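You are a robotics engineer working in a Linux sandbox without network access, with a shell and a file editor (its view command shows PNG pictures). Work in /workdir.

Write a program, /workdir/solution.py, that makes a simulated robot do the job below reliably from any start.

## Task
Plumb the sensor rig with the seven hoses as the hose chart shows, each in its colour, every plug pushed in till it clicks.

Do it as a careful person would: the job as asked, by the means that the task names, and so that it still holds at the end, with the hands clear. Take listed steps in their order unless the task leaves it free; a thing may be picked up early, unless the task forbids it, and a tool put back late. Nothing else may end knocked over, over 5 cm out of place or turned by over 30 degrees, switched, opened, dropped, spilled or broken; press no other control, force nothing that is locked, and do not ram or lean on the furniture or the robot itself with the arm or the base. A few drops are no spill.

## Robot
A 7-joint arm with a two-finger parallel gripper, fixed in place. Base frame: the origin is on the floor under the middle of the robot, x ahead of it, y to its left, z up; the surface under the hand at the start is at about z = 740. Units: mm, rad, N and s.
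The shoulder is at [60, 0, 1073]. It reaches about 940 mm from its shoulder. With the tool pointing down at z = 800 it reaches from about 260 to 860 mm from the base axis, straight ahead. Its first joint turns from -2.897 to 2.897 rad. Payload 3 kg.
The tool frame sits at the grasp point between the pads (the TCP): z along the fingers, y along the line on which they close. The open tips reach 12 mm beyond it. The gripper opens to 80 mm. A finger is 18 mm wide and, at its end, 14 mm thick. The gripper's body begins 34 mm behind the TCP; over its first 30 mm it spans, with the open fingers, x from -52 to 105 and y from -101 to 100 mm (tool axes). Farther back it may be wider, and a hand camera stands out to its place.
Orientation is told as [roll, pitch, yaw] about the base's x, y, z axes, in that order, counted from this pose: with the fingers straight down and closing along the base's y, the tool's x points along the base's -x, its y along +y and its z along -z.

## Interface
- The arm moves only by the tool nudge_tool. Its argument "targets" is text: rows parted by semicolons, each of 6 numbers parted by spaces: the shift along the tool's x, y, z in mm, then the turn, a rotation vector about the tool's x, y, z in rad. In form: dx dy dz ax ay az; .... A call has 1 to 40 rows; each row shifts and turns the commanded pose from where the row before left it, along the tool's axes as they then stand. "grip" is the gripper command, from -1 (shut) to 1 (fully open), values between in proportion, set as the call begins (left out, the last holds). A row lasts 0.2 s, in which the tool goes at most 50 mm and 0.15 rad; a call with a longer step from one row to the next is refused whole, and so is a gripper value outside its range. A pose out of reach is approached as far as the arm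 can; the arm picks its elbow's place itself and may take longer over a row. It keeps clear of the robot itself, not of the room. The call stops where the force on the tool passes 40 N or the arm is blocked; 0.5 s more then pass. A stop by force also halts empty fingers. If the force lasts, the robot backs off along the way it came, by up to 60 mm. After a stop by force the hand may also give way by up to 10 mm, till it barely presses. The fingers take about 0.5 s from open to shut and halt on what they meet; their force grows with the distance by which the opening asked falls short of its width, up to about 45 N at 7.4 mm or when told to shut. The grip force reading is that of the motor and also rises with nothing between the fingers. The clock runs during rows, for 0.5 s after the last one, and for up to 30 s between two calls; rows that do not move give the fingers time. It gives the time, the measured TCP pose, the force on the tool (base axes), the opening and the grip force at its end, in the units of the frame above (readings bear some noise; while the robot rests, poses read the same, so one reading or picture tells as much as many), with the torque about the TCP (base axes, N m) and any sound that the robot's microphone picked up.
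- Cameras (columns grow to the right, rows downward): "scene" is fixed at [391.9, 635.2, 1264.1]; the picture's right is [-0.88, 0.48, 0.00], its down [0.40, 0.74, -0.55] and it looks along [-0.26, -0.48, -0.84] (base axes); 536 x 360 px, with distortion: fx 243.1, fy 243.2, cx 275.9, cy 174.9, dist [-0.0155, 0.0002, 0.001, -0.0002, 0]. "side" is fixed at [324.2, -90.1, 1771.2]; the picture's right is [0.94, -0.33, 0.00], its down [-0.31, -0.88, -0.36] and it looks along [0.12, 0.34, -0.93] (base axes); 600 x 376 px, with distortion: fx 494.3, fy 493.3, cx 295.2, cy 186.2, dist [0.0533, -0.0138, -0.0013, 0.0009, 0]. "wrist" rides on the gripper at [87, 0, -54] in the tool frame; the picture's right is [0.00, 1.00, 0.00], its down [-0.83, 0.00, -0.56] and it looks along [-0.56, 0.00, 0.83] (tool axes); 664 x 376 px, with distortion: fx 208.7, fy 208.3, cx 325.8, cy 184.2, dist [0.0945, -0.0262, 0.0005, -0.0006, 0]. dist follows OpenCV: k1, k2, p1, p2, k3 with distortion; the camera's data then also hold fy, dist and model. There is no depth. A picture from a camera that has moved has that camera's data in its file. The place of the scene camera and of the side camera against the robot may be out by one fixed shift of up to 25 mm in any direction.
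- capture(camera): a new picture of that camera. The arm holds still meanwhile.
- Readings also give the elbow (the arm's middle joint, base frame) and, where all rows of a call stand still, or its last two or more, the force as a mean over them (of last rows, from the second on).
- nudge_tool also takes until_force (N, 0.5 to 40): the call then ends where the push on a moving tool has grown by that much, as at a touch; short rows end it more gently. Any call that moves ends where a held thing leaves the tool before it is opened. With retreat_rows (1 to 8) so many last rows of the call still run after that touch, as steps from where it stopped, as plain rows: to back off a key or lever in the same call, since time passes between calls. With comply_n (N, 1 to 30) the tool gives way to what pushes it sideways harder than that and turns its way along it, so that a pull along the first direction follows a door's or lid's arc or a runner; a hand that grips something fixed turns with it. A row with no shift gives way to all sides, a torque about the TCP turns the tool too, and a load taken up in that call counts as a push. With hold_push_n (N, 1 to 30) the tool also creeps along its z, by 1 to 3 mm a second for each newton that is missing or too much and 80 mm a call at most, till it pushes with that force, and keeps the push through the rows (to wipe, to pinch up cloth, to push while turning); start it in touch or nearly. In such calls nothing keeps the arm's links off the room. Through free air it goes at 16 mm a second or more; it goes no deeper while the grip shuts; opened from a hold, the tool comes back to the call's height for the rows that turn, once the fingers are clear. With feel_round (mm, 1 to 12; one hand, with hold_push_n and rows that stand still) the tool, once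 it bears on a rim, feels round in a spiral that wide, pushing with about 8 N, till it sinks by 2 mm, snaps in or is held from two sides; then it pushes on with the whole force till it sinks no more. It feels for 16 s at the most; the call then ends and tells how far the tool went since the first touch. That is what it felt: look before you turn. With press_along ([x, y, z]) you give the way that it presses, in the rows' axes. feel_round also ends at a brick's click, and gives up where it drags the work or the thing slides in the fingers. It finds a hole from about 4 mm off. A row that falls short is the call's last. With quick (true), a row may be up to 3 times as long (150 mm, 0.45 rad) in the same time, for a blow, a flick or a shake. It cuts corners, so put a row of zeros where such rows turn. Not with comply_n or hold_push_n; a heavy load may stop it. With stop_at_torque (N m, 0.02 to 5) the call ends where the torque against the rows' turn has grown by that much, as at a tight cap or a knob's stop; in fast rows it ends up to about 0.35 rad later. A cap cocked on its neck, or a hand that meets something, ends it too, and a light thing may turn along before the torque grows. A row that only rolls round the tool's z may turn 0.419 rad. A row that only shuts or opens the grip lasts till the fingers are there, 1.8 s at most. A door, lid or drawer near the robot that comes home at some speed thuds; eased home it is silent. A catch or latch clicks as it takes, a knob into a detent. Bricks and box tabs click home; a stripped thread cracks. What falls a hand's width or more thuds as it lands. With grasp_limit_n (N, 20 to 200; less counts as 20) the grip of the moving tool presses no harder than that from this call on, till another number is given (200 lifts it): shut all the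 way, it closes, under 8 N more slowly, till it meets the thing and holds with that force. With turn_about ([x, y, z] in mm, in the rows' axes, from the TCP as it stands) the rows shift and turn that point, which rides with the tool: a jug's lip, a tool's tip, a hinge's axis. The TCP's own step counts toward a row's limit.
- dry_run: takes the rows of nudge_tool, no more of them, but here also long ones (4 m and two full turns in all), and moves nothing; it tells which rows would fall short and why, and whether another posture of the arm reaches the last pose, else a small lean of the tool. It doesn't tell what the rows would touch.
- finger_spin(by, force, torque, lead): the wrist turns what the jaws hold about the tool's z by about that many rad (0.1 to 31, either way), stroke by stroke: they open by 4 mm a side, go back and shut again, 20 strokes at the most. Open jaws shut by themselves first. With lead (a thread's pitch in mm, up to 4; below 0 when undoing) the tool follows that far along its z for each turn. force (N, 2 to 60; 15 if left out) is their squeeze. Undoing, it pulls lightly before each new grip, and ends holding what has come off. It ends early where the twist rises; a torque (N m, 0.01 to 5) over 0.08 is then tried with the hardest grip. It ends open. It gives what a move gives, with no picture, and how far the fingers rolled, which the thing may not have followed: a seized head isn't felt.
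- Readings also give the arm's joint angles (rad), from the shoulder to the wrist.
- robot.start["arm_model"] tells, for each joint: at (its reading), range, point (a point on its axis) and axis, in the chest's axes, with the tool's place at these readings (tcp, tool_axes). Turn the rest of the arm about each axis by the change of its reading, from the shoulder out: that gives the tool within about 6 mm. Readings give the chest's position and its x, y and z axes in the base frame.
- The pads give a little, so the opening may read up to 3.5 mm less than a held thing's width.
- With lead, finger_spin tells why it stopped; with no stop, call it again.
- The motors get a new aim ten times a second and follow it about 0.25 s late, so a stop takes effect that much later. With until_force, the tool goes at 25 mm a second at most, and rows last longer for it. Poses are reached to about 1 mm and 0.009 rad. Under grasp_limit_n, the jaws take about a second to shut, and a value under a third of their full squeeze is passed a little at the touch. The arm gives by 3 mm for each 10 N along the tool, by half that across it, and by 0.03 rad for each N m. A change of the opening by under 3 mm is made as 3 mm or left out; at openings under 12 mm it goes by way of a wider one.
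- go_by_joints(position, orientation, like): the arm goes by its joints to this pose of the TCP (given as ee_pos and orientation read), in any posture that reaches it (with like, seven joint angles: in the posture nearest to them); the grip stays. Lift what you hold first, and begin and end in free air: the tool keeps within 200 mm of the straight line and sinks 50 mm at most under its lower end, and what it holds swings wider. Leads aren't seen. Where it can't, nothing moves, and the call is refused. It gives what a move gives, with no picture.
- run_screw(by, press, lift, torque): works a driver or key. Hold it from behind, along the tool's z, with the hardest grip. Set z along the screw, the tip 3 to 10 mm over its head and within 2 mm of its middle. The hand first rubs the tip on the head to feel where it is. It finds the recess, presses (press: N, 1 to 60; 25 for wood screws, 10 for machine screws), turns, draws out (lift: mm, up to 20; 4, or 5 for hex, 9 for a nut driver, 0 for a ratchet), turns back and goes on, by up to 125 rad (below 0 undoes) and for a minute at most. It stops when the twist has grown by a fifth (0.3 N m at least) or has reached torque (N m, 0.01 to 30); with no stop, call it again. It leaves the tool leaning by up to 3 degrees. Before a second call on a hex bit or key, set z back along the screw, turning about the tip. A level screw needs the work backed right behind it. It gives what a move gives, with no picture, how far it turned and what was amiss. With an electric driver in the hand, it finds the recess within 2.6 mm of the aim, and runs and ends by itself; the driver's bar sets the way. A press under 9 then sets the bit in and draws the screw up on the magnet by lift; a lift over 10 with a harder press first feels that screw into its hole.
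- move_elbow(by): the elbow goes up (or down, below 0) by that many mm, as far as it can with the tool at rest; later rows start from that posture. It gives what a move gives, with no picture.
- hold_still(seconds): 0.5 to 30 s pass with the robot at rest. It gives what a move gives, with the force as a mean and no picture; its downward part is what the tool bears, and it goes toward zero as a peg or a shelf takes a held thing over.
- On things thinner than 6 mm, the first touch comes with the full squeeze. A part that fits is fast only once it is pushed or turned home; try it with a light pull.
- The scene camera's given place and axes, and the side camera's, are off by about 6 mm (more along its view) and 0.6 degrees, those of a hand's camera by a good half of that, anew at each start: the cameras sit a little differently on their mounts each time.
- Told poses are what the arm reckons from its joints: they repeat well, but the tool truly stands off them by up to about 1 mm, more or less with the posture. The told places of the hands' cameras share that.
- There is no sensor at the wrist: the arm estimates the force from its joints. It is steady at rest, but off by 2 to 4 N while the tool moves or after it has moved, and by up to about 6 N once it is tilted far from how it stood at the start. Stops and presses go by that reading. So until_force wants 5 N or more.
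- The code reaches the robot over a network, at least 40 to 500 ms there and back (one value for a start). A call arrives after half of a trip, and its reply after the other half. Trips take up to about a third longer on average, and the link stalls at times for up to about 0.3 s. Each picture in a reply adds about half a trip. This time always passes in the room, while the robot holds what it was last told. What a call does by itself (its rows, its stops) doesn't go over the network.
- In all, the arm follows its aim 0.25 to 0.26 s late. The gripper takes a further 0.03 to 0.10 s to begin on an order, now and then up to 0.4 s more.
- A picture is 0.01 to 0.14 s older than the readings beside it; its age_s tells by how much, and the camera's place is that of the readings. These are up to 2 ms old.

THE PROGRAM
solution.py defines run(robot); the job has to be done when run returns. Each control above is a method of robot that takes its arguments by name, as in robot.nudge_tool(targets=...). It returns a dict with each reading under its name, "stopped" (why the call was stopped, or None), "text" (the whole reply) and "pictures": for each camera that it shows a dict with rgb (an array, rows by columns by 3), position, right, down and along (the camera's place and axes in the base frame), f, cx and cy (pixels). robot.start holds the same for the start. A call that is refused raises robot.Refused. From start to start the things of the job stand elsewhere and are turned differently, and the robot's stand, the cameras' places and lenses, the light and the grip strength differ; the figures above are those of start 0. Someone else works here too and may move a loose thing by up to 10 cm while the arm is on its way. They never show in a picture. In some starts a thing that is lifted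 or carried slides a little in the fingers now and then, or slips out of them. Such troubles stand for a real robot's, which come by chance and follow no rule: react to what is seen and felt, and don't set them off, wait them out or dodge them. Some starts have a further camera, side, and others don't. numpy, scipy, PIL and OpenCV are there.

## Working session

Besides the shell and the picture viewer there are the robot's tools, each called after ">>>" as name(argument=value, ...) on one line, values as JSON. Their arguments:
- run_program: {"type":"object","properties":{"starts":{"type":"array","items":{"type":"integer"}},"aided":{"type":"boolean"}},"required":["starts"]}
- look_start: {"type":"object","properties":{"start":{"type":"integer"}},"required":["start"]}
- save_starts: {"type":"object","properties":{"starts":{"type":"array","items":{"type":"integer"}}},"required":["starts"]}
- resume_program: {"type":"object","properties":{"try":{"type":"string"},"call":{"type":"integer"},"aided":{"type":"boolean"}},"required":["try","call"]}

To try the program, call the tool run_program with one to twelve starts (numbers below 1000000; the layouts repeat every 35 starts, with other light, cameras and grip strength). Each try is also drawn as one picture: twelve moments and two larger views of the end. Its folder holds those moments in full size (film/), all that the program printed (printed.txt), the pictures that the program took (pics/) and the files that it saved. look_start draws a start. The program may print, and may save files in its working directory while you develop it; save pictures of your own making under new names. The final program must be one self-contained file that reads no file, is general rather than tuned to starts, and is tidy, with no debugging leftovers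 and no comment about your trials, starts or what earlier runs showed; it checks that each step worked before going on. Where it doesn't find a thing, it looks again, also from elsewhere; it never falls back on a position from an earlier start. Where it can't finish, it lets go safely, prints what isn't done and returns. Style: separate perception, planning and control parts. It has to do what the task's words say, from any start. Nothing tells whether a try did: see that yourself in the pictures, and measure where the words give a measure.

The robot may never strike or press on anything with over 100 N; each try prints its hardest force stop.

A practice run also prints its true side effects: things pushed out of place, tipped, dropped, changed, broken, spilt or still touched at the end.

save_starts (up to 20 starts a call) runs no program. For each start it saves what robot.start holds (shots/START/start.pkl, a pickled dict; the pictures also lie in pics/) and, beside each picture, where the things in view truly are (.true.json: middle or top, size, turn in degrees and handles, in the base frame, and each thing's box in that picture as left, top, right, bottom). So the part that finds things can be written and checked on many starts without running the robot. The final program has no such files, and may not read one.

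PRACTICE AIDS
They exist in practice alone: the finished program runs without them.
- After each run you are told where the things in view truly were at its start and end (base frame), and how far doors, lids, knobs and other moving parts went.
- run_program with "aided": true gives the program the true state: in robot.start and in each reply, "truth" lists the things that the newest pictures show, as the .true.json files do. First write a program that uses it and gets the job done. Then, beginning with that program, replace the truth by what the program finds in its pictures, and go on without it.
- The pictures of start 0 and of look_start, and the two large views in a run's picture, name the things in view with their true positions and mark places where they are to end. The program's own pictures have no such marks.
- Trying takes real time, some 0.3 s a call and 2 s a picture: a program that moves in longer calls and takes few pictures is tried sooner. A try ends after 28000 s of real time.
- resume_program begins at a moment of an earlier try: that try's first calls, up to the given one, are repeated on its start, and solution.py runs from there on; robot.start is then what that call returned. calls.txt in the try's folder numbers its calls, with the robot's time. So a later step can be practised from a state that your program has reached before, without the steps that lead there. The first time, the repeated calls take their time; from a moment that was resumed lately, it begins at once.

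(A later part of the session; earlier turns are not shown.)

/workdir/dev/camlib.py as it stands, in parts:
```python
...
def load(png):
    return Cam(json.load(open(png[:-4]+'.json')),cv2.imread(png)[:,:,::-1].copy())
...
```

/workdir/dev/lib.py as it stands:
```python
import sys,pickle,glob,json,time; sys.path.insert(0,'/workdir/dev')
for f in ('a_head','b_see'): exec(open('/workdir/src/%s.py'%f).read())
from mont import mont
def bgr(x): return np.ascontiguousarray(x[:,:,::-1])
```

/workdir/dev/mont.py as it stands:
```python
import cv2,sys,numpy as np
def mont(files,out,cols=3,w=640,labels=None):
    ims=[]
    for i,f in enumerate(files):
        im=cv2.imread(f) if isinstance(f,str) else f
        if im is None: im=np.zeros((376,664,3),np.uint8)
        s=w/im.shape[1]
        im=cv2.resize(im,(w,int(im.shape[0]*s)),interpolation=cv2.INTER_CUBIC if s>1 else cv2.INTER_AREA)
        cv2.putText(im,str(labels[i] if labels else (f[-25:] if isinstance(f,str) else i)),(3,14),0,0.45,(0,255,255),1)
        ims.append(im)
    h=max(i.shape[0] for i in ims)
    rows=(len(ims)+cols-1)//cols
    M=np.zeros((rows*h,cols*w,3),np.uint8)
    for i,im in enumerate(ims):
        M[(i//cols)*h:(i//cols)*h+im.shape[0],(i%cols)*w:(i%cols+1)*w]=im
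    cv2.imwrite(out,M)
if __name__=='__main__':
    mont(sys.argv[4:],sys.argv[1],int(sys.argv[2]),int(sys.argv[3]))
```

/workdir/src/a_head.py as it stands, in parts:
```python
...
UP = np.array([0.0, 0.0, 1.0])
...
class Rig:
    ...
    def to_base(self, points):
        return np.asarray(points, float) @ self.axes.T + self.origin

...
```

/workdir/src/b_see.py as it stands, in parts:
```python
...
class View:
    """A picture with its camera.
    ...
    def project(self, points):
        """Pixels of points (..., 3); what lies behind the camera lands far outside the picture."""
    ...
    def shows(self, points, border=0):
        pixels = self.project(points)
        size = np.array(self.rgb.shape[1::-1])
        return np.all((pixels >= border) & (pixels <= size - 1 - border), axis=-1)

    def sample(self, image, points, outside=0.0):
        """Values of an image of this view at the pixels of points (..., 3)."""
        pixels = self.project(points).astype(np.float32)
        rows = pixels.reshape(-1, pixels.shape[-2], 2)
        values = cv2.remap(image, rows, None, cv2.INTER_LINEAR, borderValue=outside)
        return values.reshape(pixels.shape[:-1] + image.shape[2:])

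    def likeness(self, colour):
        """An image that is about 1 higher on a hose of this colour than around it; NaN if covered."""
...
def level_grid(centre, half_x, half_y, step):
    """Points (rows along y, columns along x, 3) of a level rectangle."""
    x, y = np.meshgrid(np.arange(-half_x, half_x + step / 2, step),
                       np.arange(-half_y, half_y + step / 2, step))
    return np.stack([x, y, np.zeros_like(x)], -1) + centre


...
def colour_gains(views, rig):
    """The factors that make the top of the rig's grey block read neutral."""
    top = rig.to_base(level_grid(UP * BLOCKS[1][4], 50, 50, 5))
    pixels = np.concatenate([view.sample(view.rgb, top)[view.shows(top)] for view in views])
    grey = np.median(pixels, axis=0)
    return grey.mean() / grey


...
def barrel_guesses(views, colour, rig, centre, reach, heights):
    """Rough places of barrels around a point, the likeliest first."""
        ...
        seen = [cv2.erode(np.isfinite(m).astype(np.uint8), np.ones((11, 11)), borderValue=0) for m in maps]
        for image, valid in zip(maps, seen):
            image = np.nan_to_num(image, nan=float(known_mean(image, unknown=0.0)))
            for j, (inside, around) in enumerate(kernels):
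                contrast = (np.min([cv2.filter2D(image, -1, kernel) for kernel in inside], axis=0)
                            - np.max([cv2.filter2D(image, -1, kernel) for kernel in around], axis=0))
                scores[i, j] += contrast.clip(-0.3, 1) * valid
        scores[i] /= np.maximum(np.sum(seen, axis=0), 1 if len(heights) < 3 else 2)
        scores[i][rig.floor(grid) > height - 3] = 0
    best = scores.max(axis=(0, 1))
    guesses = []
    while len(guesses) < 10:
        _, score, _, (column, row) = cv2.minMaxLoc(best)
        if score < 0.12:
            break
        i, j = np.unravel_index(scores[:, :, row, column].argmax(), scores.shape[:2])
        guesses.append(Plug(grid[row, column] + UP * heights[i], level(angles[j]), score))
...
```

```bash
cd /workdir && sed -i 's/scores\[i\]\[rig.floor(grid) > height - 3\] = 0/scores[i][:, rig.floor(grid) > height - 3] = 0/' src/b_see.py && time python3 dev/t_det.py; cat dev/e7.py; cat dev/base.py
```

```text
5 red 0.3 0.2 0.76/0.09/0.36(4.4,-1.1) 0.72/0.26/0.21(3.6,-1.7) 0.12/0.17/0.22(3.8,-1.8)
5 yellow 0.3 0.6 0.83/0.82/0.56(2.5,-1.2) 0.79/0.81/0.48(2.3,-1.2)
5 blue 0.3 0.5 0.87/0.88/0.61 0.86/0.85/0.58
5 green 0.3 0.2 0.89/0.79/0.49 0.88/0.81/0.40
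5 white 0.3 0.4 1.00/1.00/0.86(0.4,1.7) 0.91/1.00/1.05(0.3,2.1) 0.83/0.89/0.88(-0.1,2.1) 0.73/0.73/0.88(-0.5,2.3) 0.66/0.57/0.90(-0.6,2.7) 0.61/0.39/0.82(-1.1,2.9) 0.32/0.86/0.97(-0.1,2.0) 0.27/1.00/0.86(0.4,1.5)
10 red 0.3 0.1 0.67/0.02/0.08(-2.9,1.7) 0.64/-0.25/0.11(-3.0,-0.8)
10 yellow 0.3 0.1 0.77/0.78/0.39(0.2,-0.0) 0.74/0.75/0.37(-0.0,0.4) 0.16/0.75/0.37(-0.0,0.4)
10 blue 0.3 0.4 0.86/0.84/0.52 0.81/0.86/0.54 0.23/0.86/0.54
10 green 0.3 0.1 0.80/0.53/0.27 0.68/0.20/0.16
10 white 0.3 0.4 1.00/1.00/0.71(0.8,-1.1) 0.98/1.00/0.81(1.6,0.1) 0.92/0.98/0.87(1.1,0.4) 0.81/0.91/0.84(0.9,0.5) 0.78/0.67/0.64(0.6,-1.7) 0.73/0.85/0.75(0.7,0.9)
12 red 0.3 0.1 0.74/0.61/0.39(-2.5,0.6) 0.73/0.62/0.37(-2.0,0.6)
12 yellow 0.3 0.5 0.85/0.84/0.61(-1.6,0.3) 0.82/0.83/0.50(-1.0,0.4)
12 blue 0.3 0.5 0.86/0.86/0.68 0.85/0.88/0.72
12 green 0.4 0.8 0.90/0.82/0.57 0.89/0.83/0.68
12 white 0.4 0.7 1.00/0.96/0.97(1.6,-2.4) 0.94/1.00/1.05(1.3,-2.3) 0.84/0.86/0.95(1.2,-3.3) 0.80/0.95/1.01(1.8,-1.9) 0.79/0.94/0.82(2.7,-0.6) 0.71/0.92/0.81(2.1,-0.3) 0.30/0.85/0.98(1.2,-3.2)
19 red 0.4 0.2 0.72/-0.31/0.23(3.8,0.3) 0.69/-0.26/0.20(3.8,-0.8)
19 yellow 0.4 0.4 0.84/0.79/0.52(1.0,-1.3) 0.82/0.75/0.43(0.7,-0.2)
19 blue 0.3 0.3 0.80/0.76/0.50 0.79/0.75/0.49
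19 green 0.3 0.1 0.72/0.14/0.15 0.14/0.39/0.14
19 white 0.3 0.4 0.88/1.00/0.93(1.4,-0.4) 0.86/0.92/0.66(0.6,-0.2) 0.75/0.88/0.71(0.5,0.6) 0.69/1.00/0.69(0.3,-0.2) 0.68/0.83/0.68(0.8,1.6) 0.58/0.66/0.60(-0.2,1.6) 0.29/0.12/0.14X[  52. -249.] 0.23/0.82/0.67(0.6,1.5)
26 red 0.3 0.1 0.78/0.67/0.29(-2.6,-0.8) 0.74/0.44/0.31(-3.1,-1.1)
26 yellow 0.3 0.4 0.89/0.88/0.52(-1.6,-1.2) 0.83/0.88/0.50(-1.4,-1.5)
26 blue 0.3 0.4 0.90/0.88/0.64 0.87/0.87/0.61
26 green 0.3 0.4 0.95/0.89/0.65 0.93/0.85/0.54
26 white 0.3 0.4 1.00/1.00/1.14(1.5,0.3) 0.96/1.00/1.13(1.6,0.2) 0.86/0.91/0.95(1.3,0.3) 0.76/0.71/0.94(0.9,1.2) 0.71/0.51/0.97(1.0,1.6) 0.58/0.26/0.90(1.1,1.7) 0.43/1.00/1.13(1.7,0.3) 0.37/0.24/0.90(1.1,1.6)
29 red 0.3 0.1 0.83/0.30/0.45(-3.1,0.6) 0.81/0.49/0.38(-3.0,-0.1)
29 yellow 0.3 0.5 0.87/0.85/0.56(-1.7,1.0) 0.84/0.88/0.72(-1.5,0.5)
29 blue 0.3 0.5 0.89/0.90/0.63 0.84/0.88/0.60
29 green 0.3 0.1 0.74/0.72/0.29 0.69/0.61/0.25
29 white 0.3 0.5 1.00/1.00/0.91(0.1,-1.1) 1.00/1.00/0.92(-0.2,-1.0) 0.93/1.00/0.96(0.2,-0.7) 0.82/0.92/0.92(-0.6,-0.4)
33 red 0.3 0.2 0.85/0.70/0.39(1.7,-0.3) 0.85/0.82/0.42(0.7,-0.8) 0.15/0.81/0.42(0.5,-0.8)
33 yellow 0.3 0.4 0.92/0.86/0.67(1.7,-0.4) 0.90/0.86/0.59(1.6,-0.6)
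33 blue 0.3 0.5 0.97/0.96/0.75 0.95/0.95/0.74
33 green 0.3 0.4 0.95/0.87/0.52 0.94/0.82/0.63
33 white 0.3 0.4 1.00/1.00/0.96(0.1,0.9) 0.89/1.00/0.86(0.6,1.2) 0.83/0.83/1.00(0.4,0.4) 0.81/0.94/0.94(0.8,1.2) 0.70/0.70/0.90(-0.1,1.6) 0.54/0.48/0.93(0.2,1.6) 0.45/0.55/0.21REVX[ -47. -207.] 0.35/0.32/0.32REVX[ -33. -207.] 0.34/0.41/0.29X[  13. -208.]
22 red 0.3 0.2 0.74/0.61/0.25(-0.6,-0.8) 0.69/0.44/0.27(-1.6,-0.0) 0.22/-0.12/0.22(3.1,0.3)
22 yellow 0.3 0.1 0.84/0.85/0.44(-0.0,1.1) 0.83/0.85/0.45(0.0,0.5)
22 blue 0.3 0.5 0.90/0.90/0.67 0.87/0.88/0.65
22 green 0.3 0.3 0.91/0.88/0.63 0.90/0.84/0.46 0.16/0.87/0.61
22 white 0.3 0.4 1.00/1.00/1.05(-0.8,-0.0) 1.00/1.00/1.12(-0.9,-0.9) 0.94/1.00/0.99(-1.0,0.1) 0.83/0.95/0.98(-0.1,0.2) 0.82/0.79/0.96(-0.2,-0.0) 0.75/0.53/0.91(-0.1,0.7)
FW=np.radians(45.09); V=np.array([478.7,223.76,796.8])
fw=np.array([np.cos(FW),np.sin(FW),0]); lf=np.array([-fw[1],fw[0],0]); UP=np.array([0,0,1.])
PORTS={'1':(32,38,0),'2':(32,-38,0),'3':(-32,38,0),'4':(-32,-38,0),'V':(0,0,0),'A':(28.2,-119.3,-10.4),'B':(28.2,-175.5,-10.4),'C':(-30,-119.3,-10.4),'D':(-30,-175.5,-10.4)}
def port(n): f,l,z=PORTS[n]; return V+f*fw+l*lf+z*UP
def run(robot):
    a=Arm(robot)
    def st(tag):
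        T=[t for t in a.last['truth'] if t['name']==col+' hose plug']; T.sort(key=lambda t:np.linalg.norm(t['centre']-a.p))
        t=T[0]; F=np.array(a.last.get('mean force',a.last['force'])); B=np.column_stack([hv,np.cross(UP,hv),UP])
        print(tag,'F',(F@B).round(1),'g',a.last['gripper_force'],a.last['grip_width'],'tip',((a.p+a.R@tip-P)@B).round(1),'true c',((t['centre']-P)@B).round(1),'in hand',(a.R.T@(t['centre']-a.p)).round(1),'tilt',t['tilt'],a.last.get('heard',''),(a.last['stopped'] or '')[:20])
    def rel(*ds,**k): a.nudge([np.r_[a.R.T@d,0,0,0] for d in ds]+[np.zeros(6)]*2,**k)
    for col,c,th,pn,hdg in (('yellow',(316,285,754.3),45,'4',232),('red',(367,336,754.3),25,'D',250)):
        h=np.radians(-44.5); ax=np.array([np.cos(h),np.sin(h),0]); th=np.radians(th)
        a.grip(28,grasp_limit_n=200)
        c=np.array(c); R=tool_R(h,-th)
        a.move(a.p+UP*80); a.move(c+UP*150,R); a.snap('wrist')
        T=[t for t in a.last['truth'] if t['name']==col+' hose plug']; T.sort(key=lambda t:np.linalg.norm(t['centre']-c)); print(T[0]); c=np.array(T[0]['centre'],float); c[2]=754.4
        h=np.radians(-44.5)
        tcp=c-ax*(4-6*np.cos(th)+9*np.sin(th)*0+2)+UP*(12*np.cos(th)+9*np.sin(th)-5.5)
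        tcp=c-ax*(6 if col=='yellow' else 5)+UP*(12*np.cos(th)+9*np.sin(th)-5.5)
        a.move(tcp+UP*15,R); a.move(tcp,R,step=5); a.snap('wrist')
        a.grip(0)
        g=a.R.T@(c-a.p); d=a.R.T@ax; tip=g+d*21; print('g',g,'tip',tip)
        a.move(a.p+UP*200)
        hd=FW+np.radians(hdg); hv=np.array([np.cos(hd),np.sin(hd),0]); yv=np.cross(UP,hv); phi=np.pi/2-th
        P=port(pn)
        if col=='yellow':
            R2=tool_R(hd,phi)
            a.move(P+UP*70-R2@tip,R2); a.snap('wrist')
            for dy in (0,-2,-4,-5.5,-7,-9,4,6):
                a.move(P+UP*2+yv*dy-R2@tip,R2); a.move(P+UP*2+yv*dy-R2@tip,R2); st('   over')
                a.move(P-UP*14+yv*dy-R2@tip,R2,step=1,until_force=6); st('probe %s'%dy)
                a.move(a.p*[1,1,0]+UP*(P[2]+2-(R2@tip)[2]),step=8)
            R2=tool_R(hd,np.radians(36)); Q=P-fw*22-lf*14
            a.move(Q+UP*2-R2@tip,R2); a.move(Q-UP*30-R2@tip,R2,step=1,until_force=6); st('flat'); a.snap('wrist')
            a.move(a.p+UP*30)
        R2=tool_R(hd,np.radians(20)); lean=phi-np.radians(20); d=R2@(a.R.T@a.R@d)
        a.move(P+UP*60-R2@tip,R2); a.move(P+UP*2-R2@tip,R2); a.move(P+UP*2-R2@tip,R2); st('over'); a.snap('wrist')
        a.move(P-UP*10-R2@tip,R2,step=1,until_force=5); st('in'); a.snap('wrist')
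        a.grip(0,grasp_limit_n=20)
        L=25; n=int(np.degrees(lean)/5)
        for i in range(n):
            b0,b1=lean*(1-i/n),lean*(1-(i+1)/n)
            rel(L*(np.sin(b0)-np.sin(b1))*hv+UP*(L*(np.cos(b1)-np.cos(b0))-0.15)); st('swing')
        a.snap('wrist')
        a.grip(0,grasp_limit_n=200)
        for i in range(10):
            rel(-UP*1.5); st('push')
            if a.last.get('heard'): break
        a.snap('wrist')
        a.grip(24); a.move(a.p+UP*60); st('end'); a.snap('wrist'); a.snap('scene')
    a.save()
import numpy as np, cv2, pickle, time
from scipy.spatial.transform import Rotation as Rot
R0=np.diag([-1.,1,-1])
def rot_of(o): return Rot.from_euler('xyz',o).as_matrix()@R0
def ori_of(R): return Rot.from_matrix(R@R0).as_euler('xyz')
def unit(v): v=np.asarray(v,float); return v/np.linalg.norm(v)
def tool_R(heading,tilt):
    """camera side (+x) points to `heading` (rad); tilt>0 lowers the camera side"""
    h=np.array([np.cos(heading),np.sin(heading),0]); d=np.array([0,0,-1.])
    x=h*np.cos(tilt)+d*np.sin(tilt); z=d*np.cos(tilt)-h*np.sin(tilt)
    return np.column_stack([x,np.cross(z,x),z])
class Arm:
    def __init__(s,robot):
        s.r=robot; s.last=robot.start; s.n=0; s.log=[]
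    @property
    def p(s): return np.array(s.last['ee_pos'],float)
    @property
    def R(s): return rot_of(s.last['orientation'])
    def show(s,tag=''):
        l=s.last
        print(tag,'t',l['time_s'],l['ee_pos'],l['orientation'],'F',l['force'],'T',l['torque'],'w',l['grip_width'],l['gripper_force'],'stop',l['stopped'],{k:v for k,v in l.items() if 'sound' in k or 'heard' in k})
    def rows(s,p,R,step=30,turn=0.12):
        p0,Ra=s.p,s.R
        rv=Rot.from_matrix(Ra.T@R).as_rotvec()
        n=int(max(1,np.ceil(np.linalg.norm(p-p0)/step),np.ceil(np.linalg.norm(rv)/turn)))
        out=[]
        for i in range(n):
            Ri=Ra@Rot.from_rotvec(rv*i/n).as_matrix()
            out.append(np.r_[Ri.T@(p-p0)/n,rv/n])
        return out
    def nudge(s,rows,**k):
        t='; '.join(' '.join('%.4f'%v for v in r) for r in rows)
        s.last=s.r.nudge_tool(targets=t,**k); return s.last
    def move(s,p,R=None,step=30,turn=0.12,**k):
        R=s.R if R is None else R
        rows=s.rows(np.array(p,float),R,step,turn)
        for i in range(0,len(rows),40):
            s.nudge(rows[i:i+40],**k)
            if s.last['stopped']: break
        return s.last
    def grip(s,w,**k): return s.nudge([np.zeros(6)],grip=w/40-1,**k)
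    def snap(s,cam='wrist',tag=''):
        r=s.r.capture(camera=cam)
        s.log.append((tag,cam,r)); return r
    def save(s,name='log.pkl'): pickle.dump(s.log,open(name,'wb'))
    def path(s,poses,**k):
        p0,Ra=s.p,s.R; rows=[]
        for p,R in poses:
            rows.append(np.r_[Ra.T@(p-p0),Rot.from_matrix(Ra.T@R).as_rotvec()]); p0,Ra=p,R
        return s.nudge(rows,**k)[ WARN:0@3.890] global loadsave.cpp:1063 imwrite_ Unsupported depth image for selected encoder is fallbacked to CV_8U.

real	0m27.427s
user	0m27.237s
sys	0m0.244s
```

View /workdir/start0/pics/000_side.png

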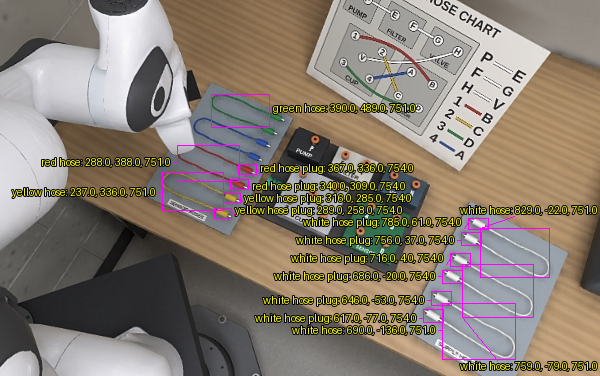

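```bash
cd /workdir && cat > /tmp/t1.py <<'E'
exec(open('/workdir/dev/lib.py').read())
rows=[]
for s in (10,19,5):
    L=pickle.load(open(f'/workdir/runs/011_start{s}/log.pkl','rb')); rig=Rig(*L['rig']); e=L['e']
    g=colour_gains([View(p,e) for p in L['cal']],rig)
    v=View(L['mats'][0],e,g)
    T=[t for t in L['truth'] if 'red hose plug' in t['name']]
    c=np.mean([t['centre'] for t in T],0); u=v.project(c[None])[0].astype(int)
    sl=np.s_[max(0,u[1]-35):u[1]+35,u[0]-120:u[0]+90]
    im=[bgr(np.clip(v.rgb*g,0,255).astype(np.uint8))[sl]]+[cv2.cvtColor((v.likeness(c)*230).astype(np.uint8),cv2.COLOR_GRAY2BGR)[sl] for c in ('red','green')]
    rows.append(cv2.resize(np.hstack(im),(1500,170),interpolation=cv2.INTER_NEAREST)); print(g)
cv2.imwrite('view/a.png',np.vstack(rows))
E
python3 /tmp/t1.py
```

```text
[1.0130719  1.00323625 0.98412698]
[0.95913978 1.0045045  1.03962704]
[0.92492492 1.03703704 1.04761905]
```

View /workdir/view/a.png

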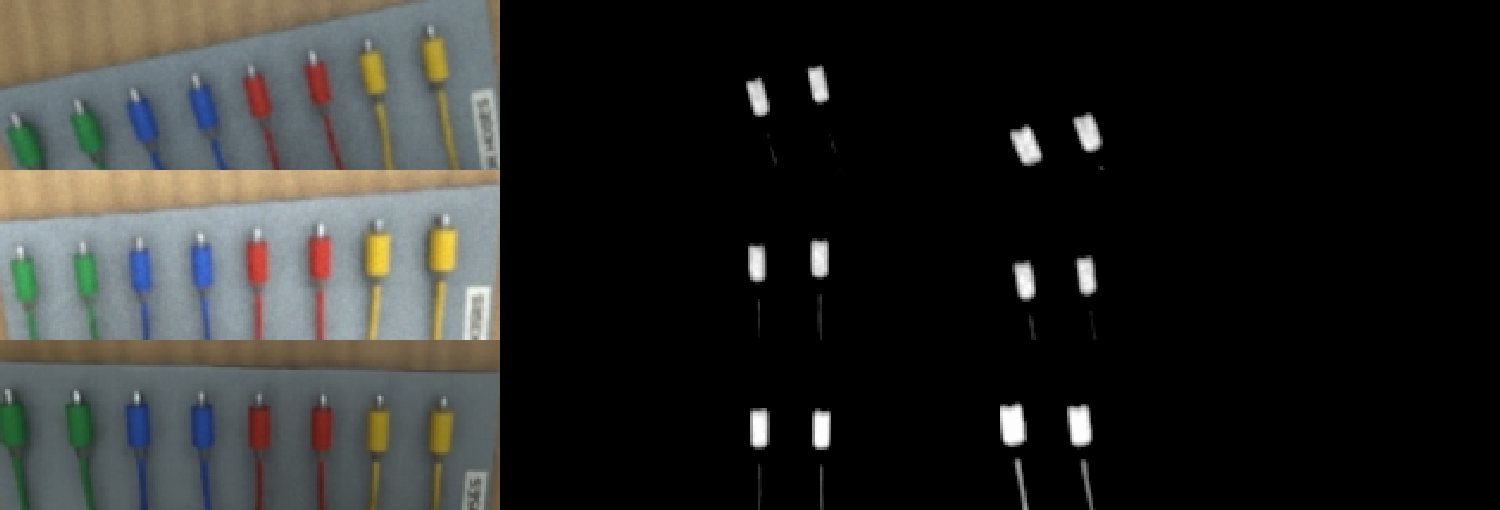

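```bash
cd /workdir && cat > /tmp/t2.py <<'E'
exec(open('/workdir/dev/lib.py').read())
np.set_printoptions(precision=2,suppress=True,linewidth=200)
D={}
for s in (5,10,12,19,26,29,33,22):
    L=pickle.load(open(f'/workdir/runs/011_start{s}/log.pkl','rb')); rig=Rig(*L['rig']); e=L['e']
    g=colour_gains([View(p,e) for p in L['cal']],rig)
    M=[View(p,e,g) for p in L['mats']]; C=View(L['cal'][2],e,g)
    def col(v,p):
        c=np.median(v.sample((v.rgb*g).astype(np.float32),level_grid(p,2,2,1)).reshape(-1,3),0); return np.r_[c/(c.max()+10),c.max()/100]
    for c in ('red','yellow','blue','green'):
        p=barrel_guesses(M[:2],c,rig,rig.to_base((0,190,0)),190,[754.5])[0]; v=M[0] if M[0].shows(p.centre[None],20)[0] else M[1]
        D.setdefault(c,[]).append(col(v,p.centre))
        if c=='red': D.setdefault('mat',[]).append(col(v,p.centre+np.cross(p.axis,UP)*19))
    for n,p in (('wood',(-100,-50,0)),('pcb',(0,-150,30)),('pcb2',(-50,-105,30)),('orange',(37,38,55)),('valve',(80,-190,44)),('filter',(80,-85,44))): D.setdefault(n,[]).append(col(C,rig.to_base(p)))
for k,v in D.items(): print(k,np.min(v,0),np.median(v,0),np.max(v,0))
E
python3 /tmp/t2.py
```

```text
red [0.92 0.28 0.22 1.15] [0.93 0.3  0.26 1.41] [0.95 0.33 0.29 2.09]
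mat [0.76 0.86 0.9  0.86] [0.8  0.88 0.92 1.12] [0.85 0.92 0.94 1.69]
yellow [0.93 0.8  0.19 1.26] [0.94 0.81 0.21 1.6 ] [0.96 0.82 0.24 2.29]
blue [0.24 0.44 0.92 1.16] [0.26 0.46 0.94 1.46] [0.28 0.48 0.95 2.06]
green [0.32 0.9  0.46 0.87] [0.33 0.92 0.48 1.12] [0.37 0.94 0.52 1.67]
wood [0.92 0.76 0.54 1.1 ] [0.93 0.79 0.57 1.33] [0.95 0.81 0.59 1.9 ]
pcb [0.34 0.88 0.58 0.75] [0.36 0.9  0.61 0.88] [0.4  0.93 0.64 1.3 ]
pcb2 [0.29 0.87 0.55 0.67] [0.32 0.89 0.58 0.8 ] [0.37 0.92 0.61 1.19]
orange [0.89 0.56 0.34 0.83] [0.91 0.58 0.36 1.  ] [0.94 0.59 0.38 1.67]
valve [0.52 0.74 0.86 0.61] [0.54 0.76 0.89 0.77] [0.61 0.8  0.93 1.25]
filter [0.88 0.91 0.84 1.  ] [0.9  0.93 0.88 1.3 ] [0.94 0.96 0.9  2.13]
```

```bash
cd /workdir && cat dev/e8.py | tail -n +4; cut -c1-170 runs/009_start0/printed.txt | grep -v over | tail -62 | head -34; echo; cut -c1-170 runs/010_start0/printed.txt | head -60
```

```text
def port(n): f,l,z=PORTS[n]; return V+f*fw+l*lf+z*UP
def run(robot):
    a=Arm(robot)
    def tru():
        T=[t for t in a.last['truth'] if t['name']==col+' hose plug']; T.sort(key=lambda t:np.linalg.norm(t['centre']-a.p)); return T[0]
    def st(tag):
        t=tru(); F=np.array(a.last.get('mean force',a.last['force'])); B=np.column_stack([hv,np.cross(UP,hv),UP])
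        print(tag,'F',(F@B).round(1),a.last['grip_width'],'tip',((a.p+a.R@tip-P)@B).round(1),'true c',((t['centre']-P)@B).round(1),'in hand',(a.R.T@(t['centre']-a.p)).round(1),'tilt',t['tilt'],a.last.get('heard',''),(a.last['stopped'] or '')[:20])
    for col,c,th,pn,hdg in (('yellow',(316,285,754.3),0,'4',250),('red',(367,336,754.3),20,'1',120)):
        h=np.radians(-44.5); ax=np.array([np.cos(h),np.sin(h),0]); th=np.radians(th)
        a.grip(28,grasp_limit_n=200)
        c=np.array(c); R=tool_R(h,-th)
        a.move(a.p+UP*80); a.move(c+UP*150,R); a.snap('wrist')
        T=[t for t in a.last['truth'] if t['name']==col+' hose plug']; T.sort(key=lambda t:np.linalg.norm(t['centre']-c)); print(T[0]); c=np.array(T[0]['centre'],float); c[2]=754.4
        tcp=c-ax*(4+5*np.sin(th))+UP*(12*np.cos(th)+9*np.sin(th)-5.5)
        a.move(tcp+UP*15,R); a.move(tcp,R,step=5); a.snap('wrist')
        a.grip(0)
        g=a.R.T@(c-a.p); d=a.R.T@ax; tip=g+d*21; print('g',g,'tip',tip)
        a.move(a.p+UP*200)
        hd=FW+np.radians(hdg); hv=np.array([np.cos(hd),np.sin(hd),0]); yv=np.cross(UP,hv); phi=np.pi/2-th
        P=port(pn); t0=np.radians(18); t1=np.radians(5)
        R2=tool_R(hd,t0)
        a.move(P+UP*60-hv*14-R2@tip,R2); a.snap('wrist'); a.move(P-UP*8-hv*14-R2@tip,R2,step=15); st('beside'); a.snap('wrist')
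        a.move(a.p+hv*12,step=1,until_force=5,grasp_limit_n=20); st('touch')
        L=25.; piv=tip-d*L; T=a.p+a.R@tip; lean=phi-t0
        n=int(np.degrees(lean)/8)
        for i in range(1,n+1):
            b=lean*(1-i/n); t=t0+(t1-t0)*max(0,2*i/n-1); Ri=tool_R(hd,t)
            q=T+hv*(1.5-2.2*i/n)+L*(UP*np.cos(b)-hv*np.sin(b))
            a.path([(q-Ri@piv,Ri)]*3); st('swing %.0f'%np.degrees(b))
        a.grip(0,grasp_limit_n=200); st('firm'); a.snap('wrist')
        a.move(a.p+UP*15-hv*2); st('up'); a.snap('wrist')
        g=a.R.T@(tru()['centre']-a.p); g[1]=0; d=a.R.T@-UP; tip=g+21*d
        for dx,dy in ((0,0),(3,0),(-3,0),(0,3),(0,-3),(2.5,2.5)) if col=='yellow' else ((2,-2),):
            a.move(P+UP*2+hv*dx+yv*dy-a.R@tip); a.move(P+UP*0+hv*dx+yv*dy-a.R@tip); st('over %s %s'%(dx,dy)); t_=a.last['time_s']
            a.nudge([np.zeros(6)]*40,hold_push_n=10 if col=='yellow' else 30,feel_round=5,press_along=list(d)); st('   felt %.1f'%(a.last['time_s']-t_)); print(a.last['text'][:260].replace('\n',' '))
            if col=='yellow': a.move(a.p+UP*8); st('   up')
        if col=='yellow':
            a.move(P+UP*0-a.R@tip); a.nudge([np.zeros(6)]*40,hold_push_n=30,feel_round=5,press_along=list(d)); st('   final'); print(a.last['text'][:260].replace('\n',' '))
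        a.snap('wrist')
        a.grip(24); a.move(a.p+UP*60); st('end'); a.snap('wrist'); a.snap('scene')
    a.save()
{'name': 'yellow hose plug', 'centre': [316.0, 285.0, 754.0], 'size': [13.0, 13.0, 42.0], 'yaw': -134.0, 'tilt': 90, 'foot_top_z': [748.0, 761.0]}
g [-3.35406582 -0.14963503 10.36039825] tip [11.50108779 -0.22219525 25.20354974]
probe 0 F [ 1.4  1.6 -1.1] g 45.0 11.3 tip [-0.8  0.9 -3.6] true c [-0.7  0.1 16.2] in hand [-2.5  0.6 11.1] tilt 0  stopped in row 9: th
probe -2 F [ 2.  -0.   0.9] g 45.0 11.3 tip [ 0.3 -2.2 -2.4] true c [-0.1 -3.  18.2] in hand [-3.4  0.8 11. ] tilt 1  stopped in row 7: th
probe -4 F [2.3 2.5 0.6] g 45.3 11.3 tip [-0.3 -3.7 -2.3] true c [-0.2 -4.  18.2] in hand [-3.   0.2 10.7] tilt 1  stopped in row 8: th
probe -5.5 F [ 0.7  0.8 -1.5] g 44.9 11.3 tip [-0.3 -5.  -2.4] true c [-0.5 -6.  18.2] in hand [-3.2  0.8 10.8] tilt 1  stopped in row 8: th
probe -7 F [ 3.5 -0.6  2.5] g 44.6 11.3 tip [ 1.  -7.2 -2.5] true c [ 0.3 -8.1 18.2] in hand [-3.6  0.7 11.1] tilt 1  stopped in row 7: th
probe -9 F [ 2.  -3.   0.7] g 44.7 11.3 tip [  0.4  -9.9 -10.8] true c [ -0.1 -11.1   9.2] in hand [-2.9  1.1 11.4] tilt 1  stopped in row 15: t
probe 4 F [3.3 0.9 1.2] g 45.0 11.3 tip [ 1.1  4.7 -2.3] true c [ 0.8  3.9 18.2] in hand [-3.3  0.6 10.9] tilt 1  stopped in row 6: th
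probe 6 F [ 0.8  0.2 -1.1] g 45.1 11.3 tip [-0.6  5.6 -2.4] true c [-1.2  4.2 18.2] in hand [-3.6  1.2 11.1] tilt 1  stopped in row 9: th
flat F [ 2.  -0.3  1.7] g 45.2 11.3 tip [ 25.4  -8.1 -16.6] true c [22.3 -8.8  3.2] in hand [-2.5  0.5 11. ] tilt 10  stopped in row 22: t
in F [ 2.3  1.2 -0.4] g 45.2 11.3 tip [-0.5  0.7 -3.7] true c [-9.8  0.2 15.2] in hand [-3.7  0.2 10.6] tilt 25  stopped in row 10: t
swing F [-0.5  2.4 -1.5] g 19.9 12.0 tip [ 0.5  0.5 -3.4] true c [-8.9 -0.9 15.2] in hand [-3.8  1.1 11. ] tilt 22  
swing F [-2.9  2.1  0.5] g 20.4 12.0 tip [ 2.3  0.4 -2.6] true c [-7.8 -0.1 16.2] in hand [-4.5  0.2 11. ] tilt 18  
swing F [-2.7  2.1  1.6] g 21.3 12.0 tip [ 3.8  0.3 -2. ] true c [-5.8 -0.3 16.2] in hand [-3.8  0.3 11.4] tilt 15  
swing F [-2.   0.3  2.9] g 21.2 12.0 tip [ 6.2  0.5 -1.7] true c [-4.8 -0.4 16.2] in hand [-5.1  0.7 12.2] tilt 9  
swing F [-1.2 -0.7  3.5] g 21.2 12.2 tip [ 8.7  0.5 -1.6] true c [-2.8 -0.7 16.2] in hand [-5.4  0.9 12.4] tilt 5  
push F [-1.3  0.1  4.9] g 45.5 11.8 tip [ 8.8  0.5 -2.1] true c [-2.8 -0.7 16.2] in hand [-5.7  0.9 12. ] tilt 5  
push F [-1.4 -0.   6.8] g 45.0 11.8 tip [ 8.9  0.5 -3. ] true c [-2.8 -0.7 15.2] in hand [-5.8  0.9 12.1] tilt 5  
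push F [-1.3 -0.2 10.3] g 44.5 11.8 tip [ 8.9  0.7 -3.9] true c [-2.7  0.3 14.2] in hand [-5.6  0.1 12.2] tilt 5  
push F [-1.2 -0.7 12.3] g 45.1 11.8 tip [ 8.8  0.6 -4.1] true c [-2.7  0.3 14.2] in hand [-5.7  0.1 12. ] tilt 5  
push F [-1.3 -0.9 15.7] g 45.4 11.8 tip [ 8.9  0.6 -4.6] true c [-2.7  0.3 14.2] in hand [-5.9  0.1 11.6] tilt 5  
push F [-1.7 -1.8 19.3] g 45.0 11.8 tip [ 9.   0.7 -5.1] true c [-2.7  0.3 13.2] in hand [-5.9  0.1 12.1] tilt 4  
push F [-0.5 -3.3 22.4] g 44.9 11.8 tip [ 9.   1.  -5.5] true c [-2.7  0.3 13.2] in hand [-6.   0.5 11.7] tilt 4  
push F [-2.  -2.6 21.1] g 45.5 11.8 tip [ 9.4  0.9 -8.3] true c [-1.7  0.2 10.2] in hand [-5.4  0.5 11.7] tilt 4  
push F [-1.3 -1.8 21.7] g 45.6 11.8 tip [ 9.5  0.8 -8.5] true c [-1.7  0.2 10.2] in hand [-5.5  0.4 11.6] tilt 4  
push F [-0.  -1.9 23.9] g 45.0 11.8 tip [ 9.4  0.8 -9.5] true c [-1.7  0.2  9.2] in hand [-5.5  0.3 11.6] tilt 4 snap 
end F [ 1.  -0.9  0.2] g 0.1 23.7 tip [ 9.7 -0.6 43.1] true c [-1.7  0.2  9.2] in hand [12.3 -1.1 60.9] tilt 3  
{'name': 'red hose plug', 'centre': [367.0, 336.0, 755.0], 'size': [13.0, 13.0, 42.0], 'yaw': -135.0, 'tilt': 90, 'foot_top_z': [748.0, 761.0]}
g [ 0.83575524 -0.24752263 12.2979773 ] tip [19.87957    -0.37516625 21.14765676]
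in F [ 2.1 -0.2 -0.7] g 45.0 11.3 tip [ 0.1  0.5 -5.5] true c [-14.6   0.4   9.6] in hand [ 0.9 -0.2 12. ] tilt 46  stopped in row 12: t
swing F [-1.5  1.4 -0.5] g 19.9 11.8 tip [ 1.2  0.1 -3.8] true c [-13.7  -0.   11.6] in hand [ 0.6 -0.2 11.8] tilt 47  
swing F [-1.3  0.5  1.3] g 19.7 11.8 tip [ 3.8 -0.2 -2.8] true c [-10.5  -0.4  12.6] in hand [ 1.1 -0.1 11.5] tilt 47  
swing F [ 0.6 -0.6 -0.9] g 19.8 11.8 tip [ 5.6 -0.5 -1.8] true c [-9.2  0.1 13.6] in hand [ 0.7 -0.8 11.6] tilt 47  

{'name': 'yellow hose plug', 'centre': [316.0, 285.0, 754.0], 'size': [13.0, 13.0, 42.0], 'yaw': -134.0, 'tilt': 90, 'foot_top_z': [748.0, 761.0]}
g [ 3.18222656 -0.05860114  7.2       ] tip [24.18197228 -0.16194459  7.2       ]
beside F [ 1.  -0.9  4.5] 11.5 tip [-12.4  -0.4  -6. ] true c [-32.   -0.5   0.2] in hand [ 3.7 -0.   7.3] tilt 72  
touch F [ 1.5 -5.6 -0.3] 12.0 tip [-12.1  -0.9  -4.6] true c [-32.4  -1.4   2.2] in hand [2.8 0.2 7.1] tilt 72  stopped in row 2: th
swing 64 F [ 1.5 -1.9 -0.3] 12.0 tip [-9.6  0.1 -3.3] true c [-29.7  -0.5   3.2] in hand [3.1 0.4 7.2] tilt 72  
swing 56 F [ 1.6 -0.6  0.1] 12.0 tip [-8.1 -0.3  1.8] true c [-27.9  -1.3   8.2] in hand [3.4 0.8 7.2] tilt 72  
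swing 48 F [-0.2 -0.5 -0.2] 12.0 tip [-6.1 -1.5  4.6] true c [-26.1  -2.2  11.2] in hand [3.2 0.4 7.1] tilt 72  
swing 40 F [ 1.  -1.3 -0.4] 12.0 tip [-3.8 -0.7  7. ] true c [-23.4  -1.2  13.2] in hand [3.6 0.4 7.4] tilt 72  
swing 32 F [ 1.2 -0.7 -0.8] 12.0 tip [-0.9 -1.1  9.9] true c [-21.2  -1.1  16.2] in hand [ 2.9 -0.1  7. ] tilt 73  
swing 24 F [ 0.6 -1.4 -0.4] 12.0 tip [ 1.7 -0.2 12.7] true c [-19.   -1.1  17.2] in hand [3.  0.6 7.6] tilt 77  
swing 16 F [ 2.6 -0.5 -1.6] 12.0 tip [ 5.5 -0.5 14.8] true c [-15.4  -0.5  18.2] in hand [ 3.  -0.1  7.8] tilt 79  
swing 8 F [ 1.9 -1.5 -0.1] 12.0 tip [ 8.7 -1.3 15.8] true c [-11.8  -2.2  19.2] in hand [3.4 0.7 6.7] tilt 82  
swing 0 F [0.4 0.9 0.7] 12.0 tip [12.2 -0.6 18.6] true c [-9.1 -1.3 20.2] in hand [2.8 0.6 7.4] tilt 85  
firm F [0.2 1.1 0.7] 11.5 tip [12.3 -0.7 18.6] true c [-9.1 -1.3 20.2] in hand [2.7 0.5 7.4] tilt 85  
up F [ 0.9 -2.2 -0.8] 11.5 tip [10.8 -1.3 33.7] true c [-10.5  -1.8  35.2] in hand [2.9 0.4 7.5] tilt 85  
over 0 0 F [ 0.4 -1.7 -1.4] 11.5 tip [-0.3  0.2  0.2] true c [ 0.2 -0.1 21.2] in hand [3.4 0.3 7.4] tilt 85  
   felt 18.5 F [ 1.4 -1.7  7.3] 11.5 tip [ -5.9   0.7 -17.2] true c [-5.1  0.2  4.2] in hand [3.7 0.4 7. ] tilt 88  
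time_s: 50.3 ee_pos: [480.1, 182.0, 808.3] orientation: [0.0, -0.08, 2.0] force: [-6.4, -2.5, 11.1] mean force: [-0.99, -2.01, 7.34] torque: [-0.16, -0.22, -0.09] grip_wi
   up F [ 1.4 -2.3 -0.4] 11.5 tip [ -6.2   0.6 -12.2] true c [-6.   0.6  9.2] in hand [3.  0.  7.1] tilt 88  
over 3 0 F [ 0.2 -2.  -0.9] 11.5 tip [ 3.4 -0.3 -0.2] true c [ 3.4 -0.5 21.2] in hand [2.8 0.2 7.1] tilt 88  
   felt 18.4 F [ 1.  -1.5  7.4] 11.5 tip [ -2.2  -0.6 -17.5] true c [-2.4 -1.1  4.2] in hand [2.7 0.5 6.8] tilt 88  
time_s: 71.0 ee_pos: [480.6, 178.2, 808.0] orientation: [0.002, -0.08, 2.002] force: [-6.4, -2.9, 12.7] mean force: [-0.93, -1.54, 7.36] torque: [-0.28, -0.16, -0.11] gri
   up F [-0.3  0.3 -0.5] 11.5 tip [ -2.    0.  -12.4] true c [-2.  -0.2  9.2] in hand [2.8 0.2 6.9] tilt 88  
over -3 0 F [-0.3 -0.7  1.5] 11.5 tip [-2.5  0.7  0.1] true c [-2.  -0.2 22.2] in hand [3.3 0.9 6.3] tilt 88  
   felt 18.3 F [ 0.7 -1.8  7.3] 11.5 tip [ -8.3   0.8 -18.3] true c [-8.3  0.5  4.2] in hand [2.8 0.2 6. ] tilt 90  
time_s: 91.6 ee_pos: [479.2, 184.2, 807.2] orientation: [0.0, -0.082, 2.004] force: [-1.8, -3.2, 4.1] mean force: [-1.39, -1.39, 7.26] torque: [0.04, -0.17, 0.09] grip_wi
   up F [ 0.  -1.3 -0.5] 11.5 tip [ -8.7   1.3 -11.8] true c [-8.3  0.5 10.2] in hand [3.2 0.7 6.5] tilt 90  
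over 0 3 F [ 2.4 -3.1 -0.1] 11.5 tip [-0.2  3.5  0.2] true c [-0.3  3.4 22.2] in hand [2.7 0.  6.5] tilt 90  
   felt 18.4 F [ 0.9 -1.9  7.6] 11.5 tip [ -2.7   0.8 -18.3] true c [-2.9  0.2  4.2] in hand [2.6 0.5 6. ] tilt 90  
time_s: 112.3 ee_pos: [481.6, 179.1, 807.2] orientation: [-0.002, -0.082, 1.993] force: [-1.4, -4.6, 7.0] mean force: [-1.38, -1.6, 7.58] torque: [0.17, -0.09, -0.09] gri
   up F [ 0.2 -2.1  1. ] 11.5 tip [ -4.    0.4 -12.4] true c [-3.3 -0.7  9.2] in hand [3.5 1.  6.8] tilt 90  
over 0 -3 F [-0.4 -1.7  1.7] 11.5 tip [-0.7 -2.9 -0.7] true c [-0.1 -3.3 22.2] in hand [3.2 0.3 5.5] tilt 90  
   felt 18.4 F [ 0.5 -1.5  7.5] 11.5 tip [ -7.1  -1.4 -18.1] true c [-6.9 -1.2  4.2] in hand [ 3.  -0.3  6.2] tilt 90  
time_s: 133.0 ee_pos: [477.7, 182.1, 807.4] orientation: [-0.002, -0.084, 1.995] force: [-1.6, -2.0, 4.3] mean force: [-1.17, -1.1, 7.51] torque: [0.0, -0.23, -0.11] grip
   up F [ 2.3 -2.1 -1.2] 11.5 tip [ -6.3  -1.3 -12.1] true c [-6.  -1.6 10.2] in hand [3.1 0.3 6.2] tilt 90  
over 2.5 2.5 F [-0.5 -2.9  0.1] 11.5 tip [2.3 2.7 0.5] true c [ 2.4  2.2 23.2] in hand [2.8 0.4 5.8] tilt 90  
   felt 3.5 F [ 0.7 -2.8  3.8] 11.5 tip [  1.9   5.2 -18.2] true c [2.4 4.4 4.2] in hand [3.2 0.7 6. ] tilt 90  stopped in row 15: t
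time_s: 138.8 ee_pos: [487.5, 176.7, 807.3] orientation: [-0.002, -0.085, 1.995] force: [-0.5, -1.4, -0.4] mean force: [-2.2, -1.84, 3.79] torque: [0.08, -0.09, -0.01] gr
   up F [ 0.1 -2.8 -0.9] 11.5 tip [  1.8   4.9 -10.3] true c [ 2.4  4.4 12.2] in hand [3.3 0.4 5.9] tilt 90  
   final F [ 1.3 -1.1  6.8] 11.5 tip [ -3.5  -0.1 -18.1] true c [-3.3 -0.7  4.2] in hand [3.  0.4 6.2] tilt 90  stopped in row 38: t
time_s: 148.5 ee_pos: [480.4, 179.4, 807.4] orientation: [-0.002, -0.085, 1.993] force: [-0.3, -3.0, 0.7] mean force: [-0.45, -1.66, 6.8] torque: [0.23, -0.09, -0.05] gri
end F [ 0.9 -0.7 -1.3] 23.5 tip [-3.6 -0.1 41. ] true c [-4.6 -3.4  4.2] in hand [ 6.8  3.2 65.2] tilt 97  
{'name': 'red hose plug', 'centre': [367.0, 336.0, 754.0], 'size': [13.0, 13.0, 42.0], 'yaw': -135.0, 'tilt': 90, 'foot_top_z': [748.0, 761.0]}
g [ 2.12179549 -0.83183016  9.71267432] tip [21.85564929 -0.73181232 16.89355244]
beside F [1.  4.2 0.4] 11.5 tip [-14.8   0.5  -8.1] true c [-29.5  -0.4   5.2] in hand [3.7 0.2 8.9] tilt 53  
touch F [ 0.7  1.5 -1. ] 12.0 tip [-9.2  0.7 -7.5] true c [-24.2  -1.    5.2] in hand [3.7 0.9 9.4] tilt 53  stopped in row 9: th
swing 43 F [-7.5  1.7 -2. ] 12.2 tip [-8.3  1.2 -5.3] true c [-23.5   0.2   7.2] in hand [3.5 0.3 9.8] tilt 50  
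swing 35 F [-8.5  4.5  2.1] 12.2 tip [-3.1  1.1 -0.9] true c [-20.3   0.   10.2] in hand [ 2.   0.4 11.9] tilt 36  
swing 26 F [-6.2  4.3  1.7] 12.2 tip [ 1.1  0.7 -0.6] true c [-18.1  -0.4   9.2] in hand [ 0.6  0.3 13.4] tilt 27  
swing 17 F [-4.2  4.4 -0.6] 12.2 tip [5.2 0.3 1.1] true c [-15.9  -0.9   9.2] in hand [-0.6  0.4 13.9] tilt 21  
swing 9 F [-0.2  2.1 -0.3] 12.2 tip [9.2 0.4 5.6] true c [-14.   -0.4  11.2] in hand [-1.9 -0.1 15.1] tilt 15  
swing 0 F [-1.9  2.2 -0.6] 12.2 tip [12.9  0.6  7. ] true c [-12.8  -1.1  11.2] in hand [-4.1  0.9 15. ] tilt 9  
firm F [-1.3  2.2 -1.4] 11.8 tip [12.8  0.4  7.1] true c [-12.8  -1.1  11.2] in hand [-4.   0.7 15. ] tilt 9  
up F [ 1.   2.  -0.5] 11.8 tip [11.3  0.4 22.5] true c [-14.   -0.4  26.2] in hand [-3.6  0.1 15.4] tilt 9  
over 2 -2 F [ 0.3  1.7 -0.9] 11.8 tip [ 2.6 -2.2 -0.1] true c [ 2.3 -3.3 21.2] in hand [-3.9  1.1 15.1] tilt 9  
   felt 8.5 F [ 2.2  2.8 11.2] 11.8 tip [  6.9  -3.8 -12.1] true c [ 8.9 -4.6  9.2] in hand [-2.4  0.7 14.9] tilt 14  stopped in row 40: i
time_s: 189.4 ee_pos: [462.8, 280.4, 820.5] orientation: [-0.002, -0.119, -0.262] force: [-1.9, -2.5, 4.2] mean force: [-2.82, -2.17, 11.19] torque: [0.13, -0.03, -0.08] 
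end F [ 2.7  2.7 -1.6] 23.7 tip [ 6.7 -4.1 47.1] true c [ 6.7 -4.2  5.2] in hand [ 3.   0.1 77.9] tilt 77  
```

```bash
cd /workdir && cat dev/feas.py dev/kin.py; ls runs/009_start0/pics | head -40
```

```text
import sys; sys.path.insert(0,'/workdir/dev')
from base import *; from kin import *; from findrig import PORTS
from scipy.spatial import ConvexHull
import itertools
rigs=pickle.load(open('/workdir/dev/rigs.pkl','rb'))
def hull(prof,y): return ConvexHull([(x,s*y,z) for x,z in prof for s in(-1,1)]).equations
PARTS={'body':hull([(21,-34),(-21,-34),(32,-95),(-32,-95),(32,-126),(-32,-126)],102),
'box':hull([(-52,-45),(-20,-45),(-52,-95),(-20,-95)],23),
'cam':hull([(97,-47),(77,-61),(90,-80),(110,-66)],22),
'stalk':hull([(90,-63),(93,-72),(28,-92),(30,-101)],10),
'fing':hull([(9,12),(-9,12),(11,-34),(-11,-34)],22)}
def clear(p,R,pts,parts=PARTS):
    q=(pts-p)@R
    return min((q@E[:,:3].T+E[:,3]).max(1).min() for E in parts.values())
B=[(-81,140,-217,106,752),(-65,54,-62,62,780),(-65,51,-200,-94,770),(70,127,-205,-115,784),(70,127,-93,-7,784),(69,128,16,92,794),(-21,5,62,106,781)]
blk=np.concatenate([[(f,l,b[4]) for f in np.linspace(b[0],b[1],int((b[1]-b[0])/5)+1) for l in np.linspace(b[2],b[3],int((b[3]-b[2])/5)+1)] for b in B])
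def ring(c,r,z): return [(c[0]+r*np.cos(t),c[1]+r*np.sin(t),c[2]+z) for t in np.arange(0,6.28,.52)]
def post(n): return np.array(ring(PORTS[n],8,0)+ring(PORTS[n],8,-8))
def plug(n): return np.array(ring(PORTS[n],6.5,10)+ring(PORTS[n],6.5,21.5)+ring(PORTS[n],3,30)+ring(PORTS[n],2,36))
if __name__=='__main__':
    phi=np.radians(float(sys.argv[1])); HS=range(0,360,30)
    K=Kin(pickle.load(open('/workdir/shots/0/start.pkl','rb')))
    print('hdg ',*['%7d'%h for h in HS])
    for n,P in PORTS.items():
        row=[];row2=[]
        for h in HS:
            R=tool_R(np.radians(h),phi); off=np.array([9*np.cos(np.radians(h)),9*np.sin(np.radians(h)),17]); p=np.array(P)+off
            c=clear(p,R,np.concatenate([blk]+[post(m) for m in PORTS if m!=n]))
            bad=''.join(m for m in PORTS if m!=n and clear(p,R,plug(m))<2)
            ok=0
            if c>0:
              for i,(x,y,yaw) in rigs.items():
                Z=Rot.from_euler('z',yaw,degrees=True).as_matrix(); pw=Z@p+[x,y,0]; Rw=Z@R
                az=np.arctan2(pw[1],pw[0]); hw=np.radians(h+yaw)
                q=np.array([az,0.3,0,2,0,0.9,(az-(hw-np.pi)+3.927)%(2*np.pi)-3.927])
                q,_=K.ik(pw,tool_R(hw,phi/2),q,20); q,o=K.ik(pw,Rw,q,40,0.1); ok+=o and abs(q[2])<0.9
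            row.append('%3d/%-3d'%(c,ok) if c>0 else '   x   '); row2.append('%-7s'%(bad if c>0 else ''))
        print(n,'  ',*row); print('    ',*row2,flush=True)
import numpy as np
from scipy.spatial.transform import Rotation as Rot
def rodr(k,t):
    K=np.array([[0,-k[2],k[1]],[k[2],0,-k[0]],[-k[1],k[0],0]]); return np.eye(3)+np.sin(t)*K+(1-np.cos(t))*K@K
class Kin:
    def __init__(s,start):
        m=start['arm_model']; o=np.array(start['chest position'])
        s.q0=np.array(m['at']); s.lim=np.array(m['range']); s.pt=np.array(m['point'])+o
        s.ax=np.array(m['axis']); s.ax/=np.linalg.norm(s.ax,axis=1,keepdims=True)
        s.tcp=np.array(m['tcp'])+o; u,_,vt=np.linalg.svd(np.array(m['tool_axes']).T); s.R=u@vt
    def fk(s,q):
        R=np.eye(3); t=np.zeros(3); P=[];A=[]
        for i in range(7):
            P.append(R@s.pt[i]+t); A.append(R@s.ax[i])
            Ri=rodr(s.ax[i],q[i]-s.q0[i]); t=t+R@(s.pt[i]-Ri@s.pt[i]); R=R@Ri
        return R@s.tcp+t,R@s.R,np.array(P),np.array(A)
    def ik(s,p,R,q,it=60,margin=0.05):
        q=np.array(q,float); lo,hi=s.lim[:,0]+margin,s.lim[:,1]-margin
        for _ in range(it):
            pp,RR,P,A=s.fk(q)
            e=np.r_[(p-pp)/300,Rot.from_matrix(R@RR.T).as_rotvec()]
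            if np.abs(e).max()<3e-4: return q,True
            J=np.vstack([np.cross(A,pp-P).T/300,A.T])
            dq=J.T@np.linalg.solve(J@J.T+1e-3*np.eye(6),e)
            sat=((q>=hi)&(dq>0))|((q<=lo)&(dq<0))
            if sat.any():
                J[:,sat]=0; dq=J.T@np.linalg.solve(J@J.T+1e-3*np.eye(6),e)
            q=np.clip(q+dq*min(1,0.4/np.abs(dq).max()),lo,hi)
        return q,False
000_scene.json
000_scene.png
000_side.json
000_side.png
000_wrist.json
000_wrist.png
005_wrist.json
005_wrist.png
008_wrist.json
008_wrist.png
013_wrist.json
013_wrist.png
056_wrist.json
056_wrist.png
061_wrist.json
061_wrist.png
064_wrist.json
064_wrist.png
072_wrist.json
072_wrist.png
086_wrist.json
086_wrist.png
090_wrist.json
090_wrist.png
091_scene.json
091_scene.png
096_wrist.json
096_wrist.png
099_wrist.json
099_wrist.png
106_wrist.json
106_wrist.png
109_wrist.json
109_wrist.png
121_wrist.json
121_wrist.png
135_wrist.json
135_wrist.png
138_wrist.json
138_wrist.png
```

```bash
cd /workdir && python3 dev/mont.py view/a.png 2 664 runs/009_start0/pics/008_wrist.png runs/009_start0/pics/061_wrist.png runs/009_start0/pics/091_scene.png runs/009_start0/pics/090_wrist.png; ls runs/007_start0/film runs/008_start0/film | head -40
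```

```text
runs/007_start0/film:
00_0s.png
01_7s.png
02_18s.png
03_24s.png
04_30s.png
05_41s.png
06_51s.png
07_59s.png
08_65s.png
09_71s.png
10_84s.png
11_88s.png

runs/008_start0/film:
00_0s.png
01_12s.png
02_18s.png
03_30s.png
04_36s.png
05_47s.png
06_53s.png
07_64s.png
08_70s.png
09_81s.png
10_87s.png
11_93s.png
```

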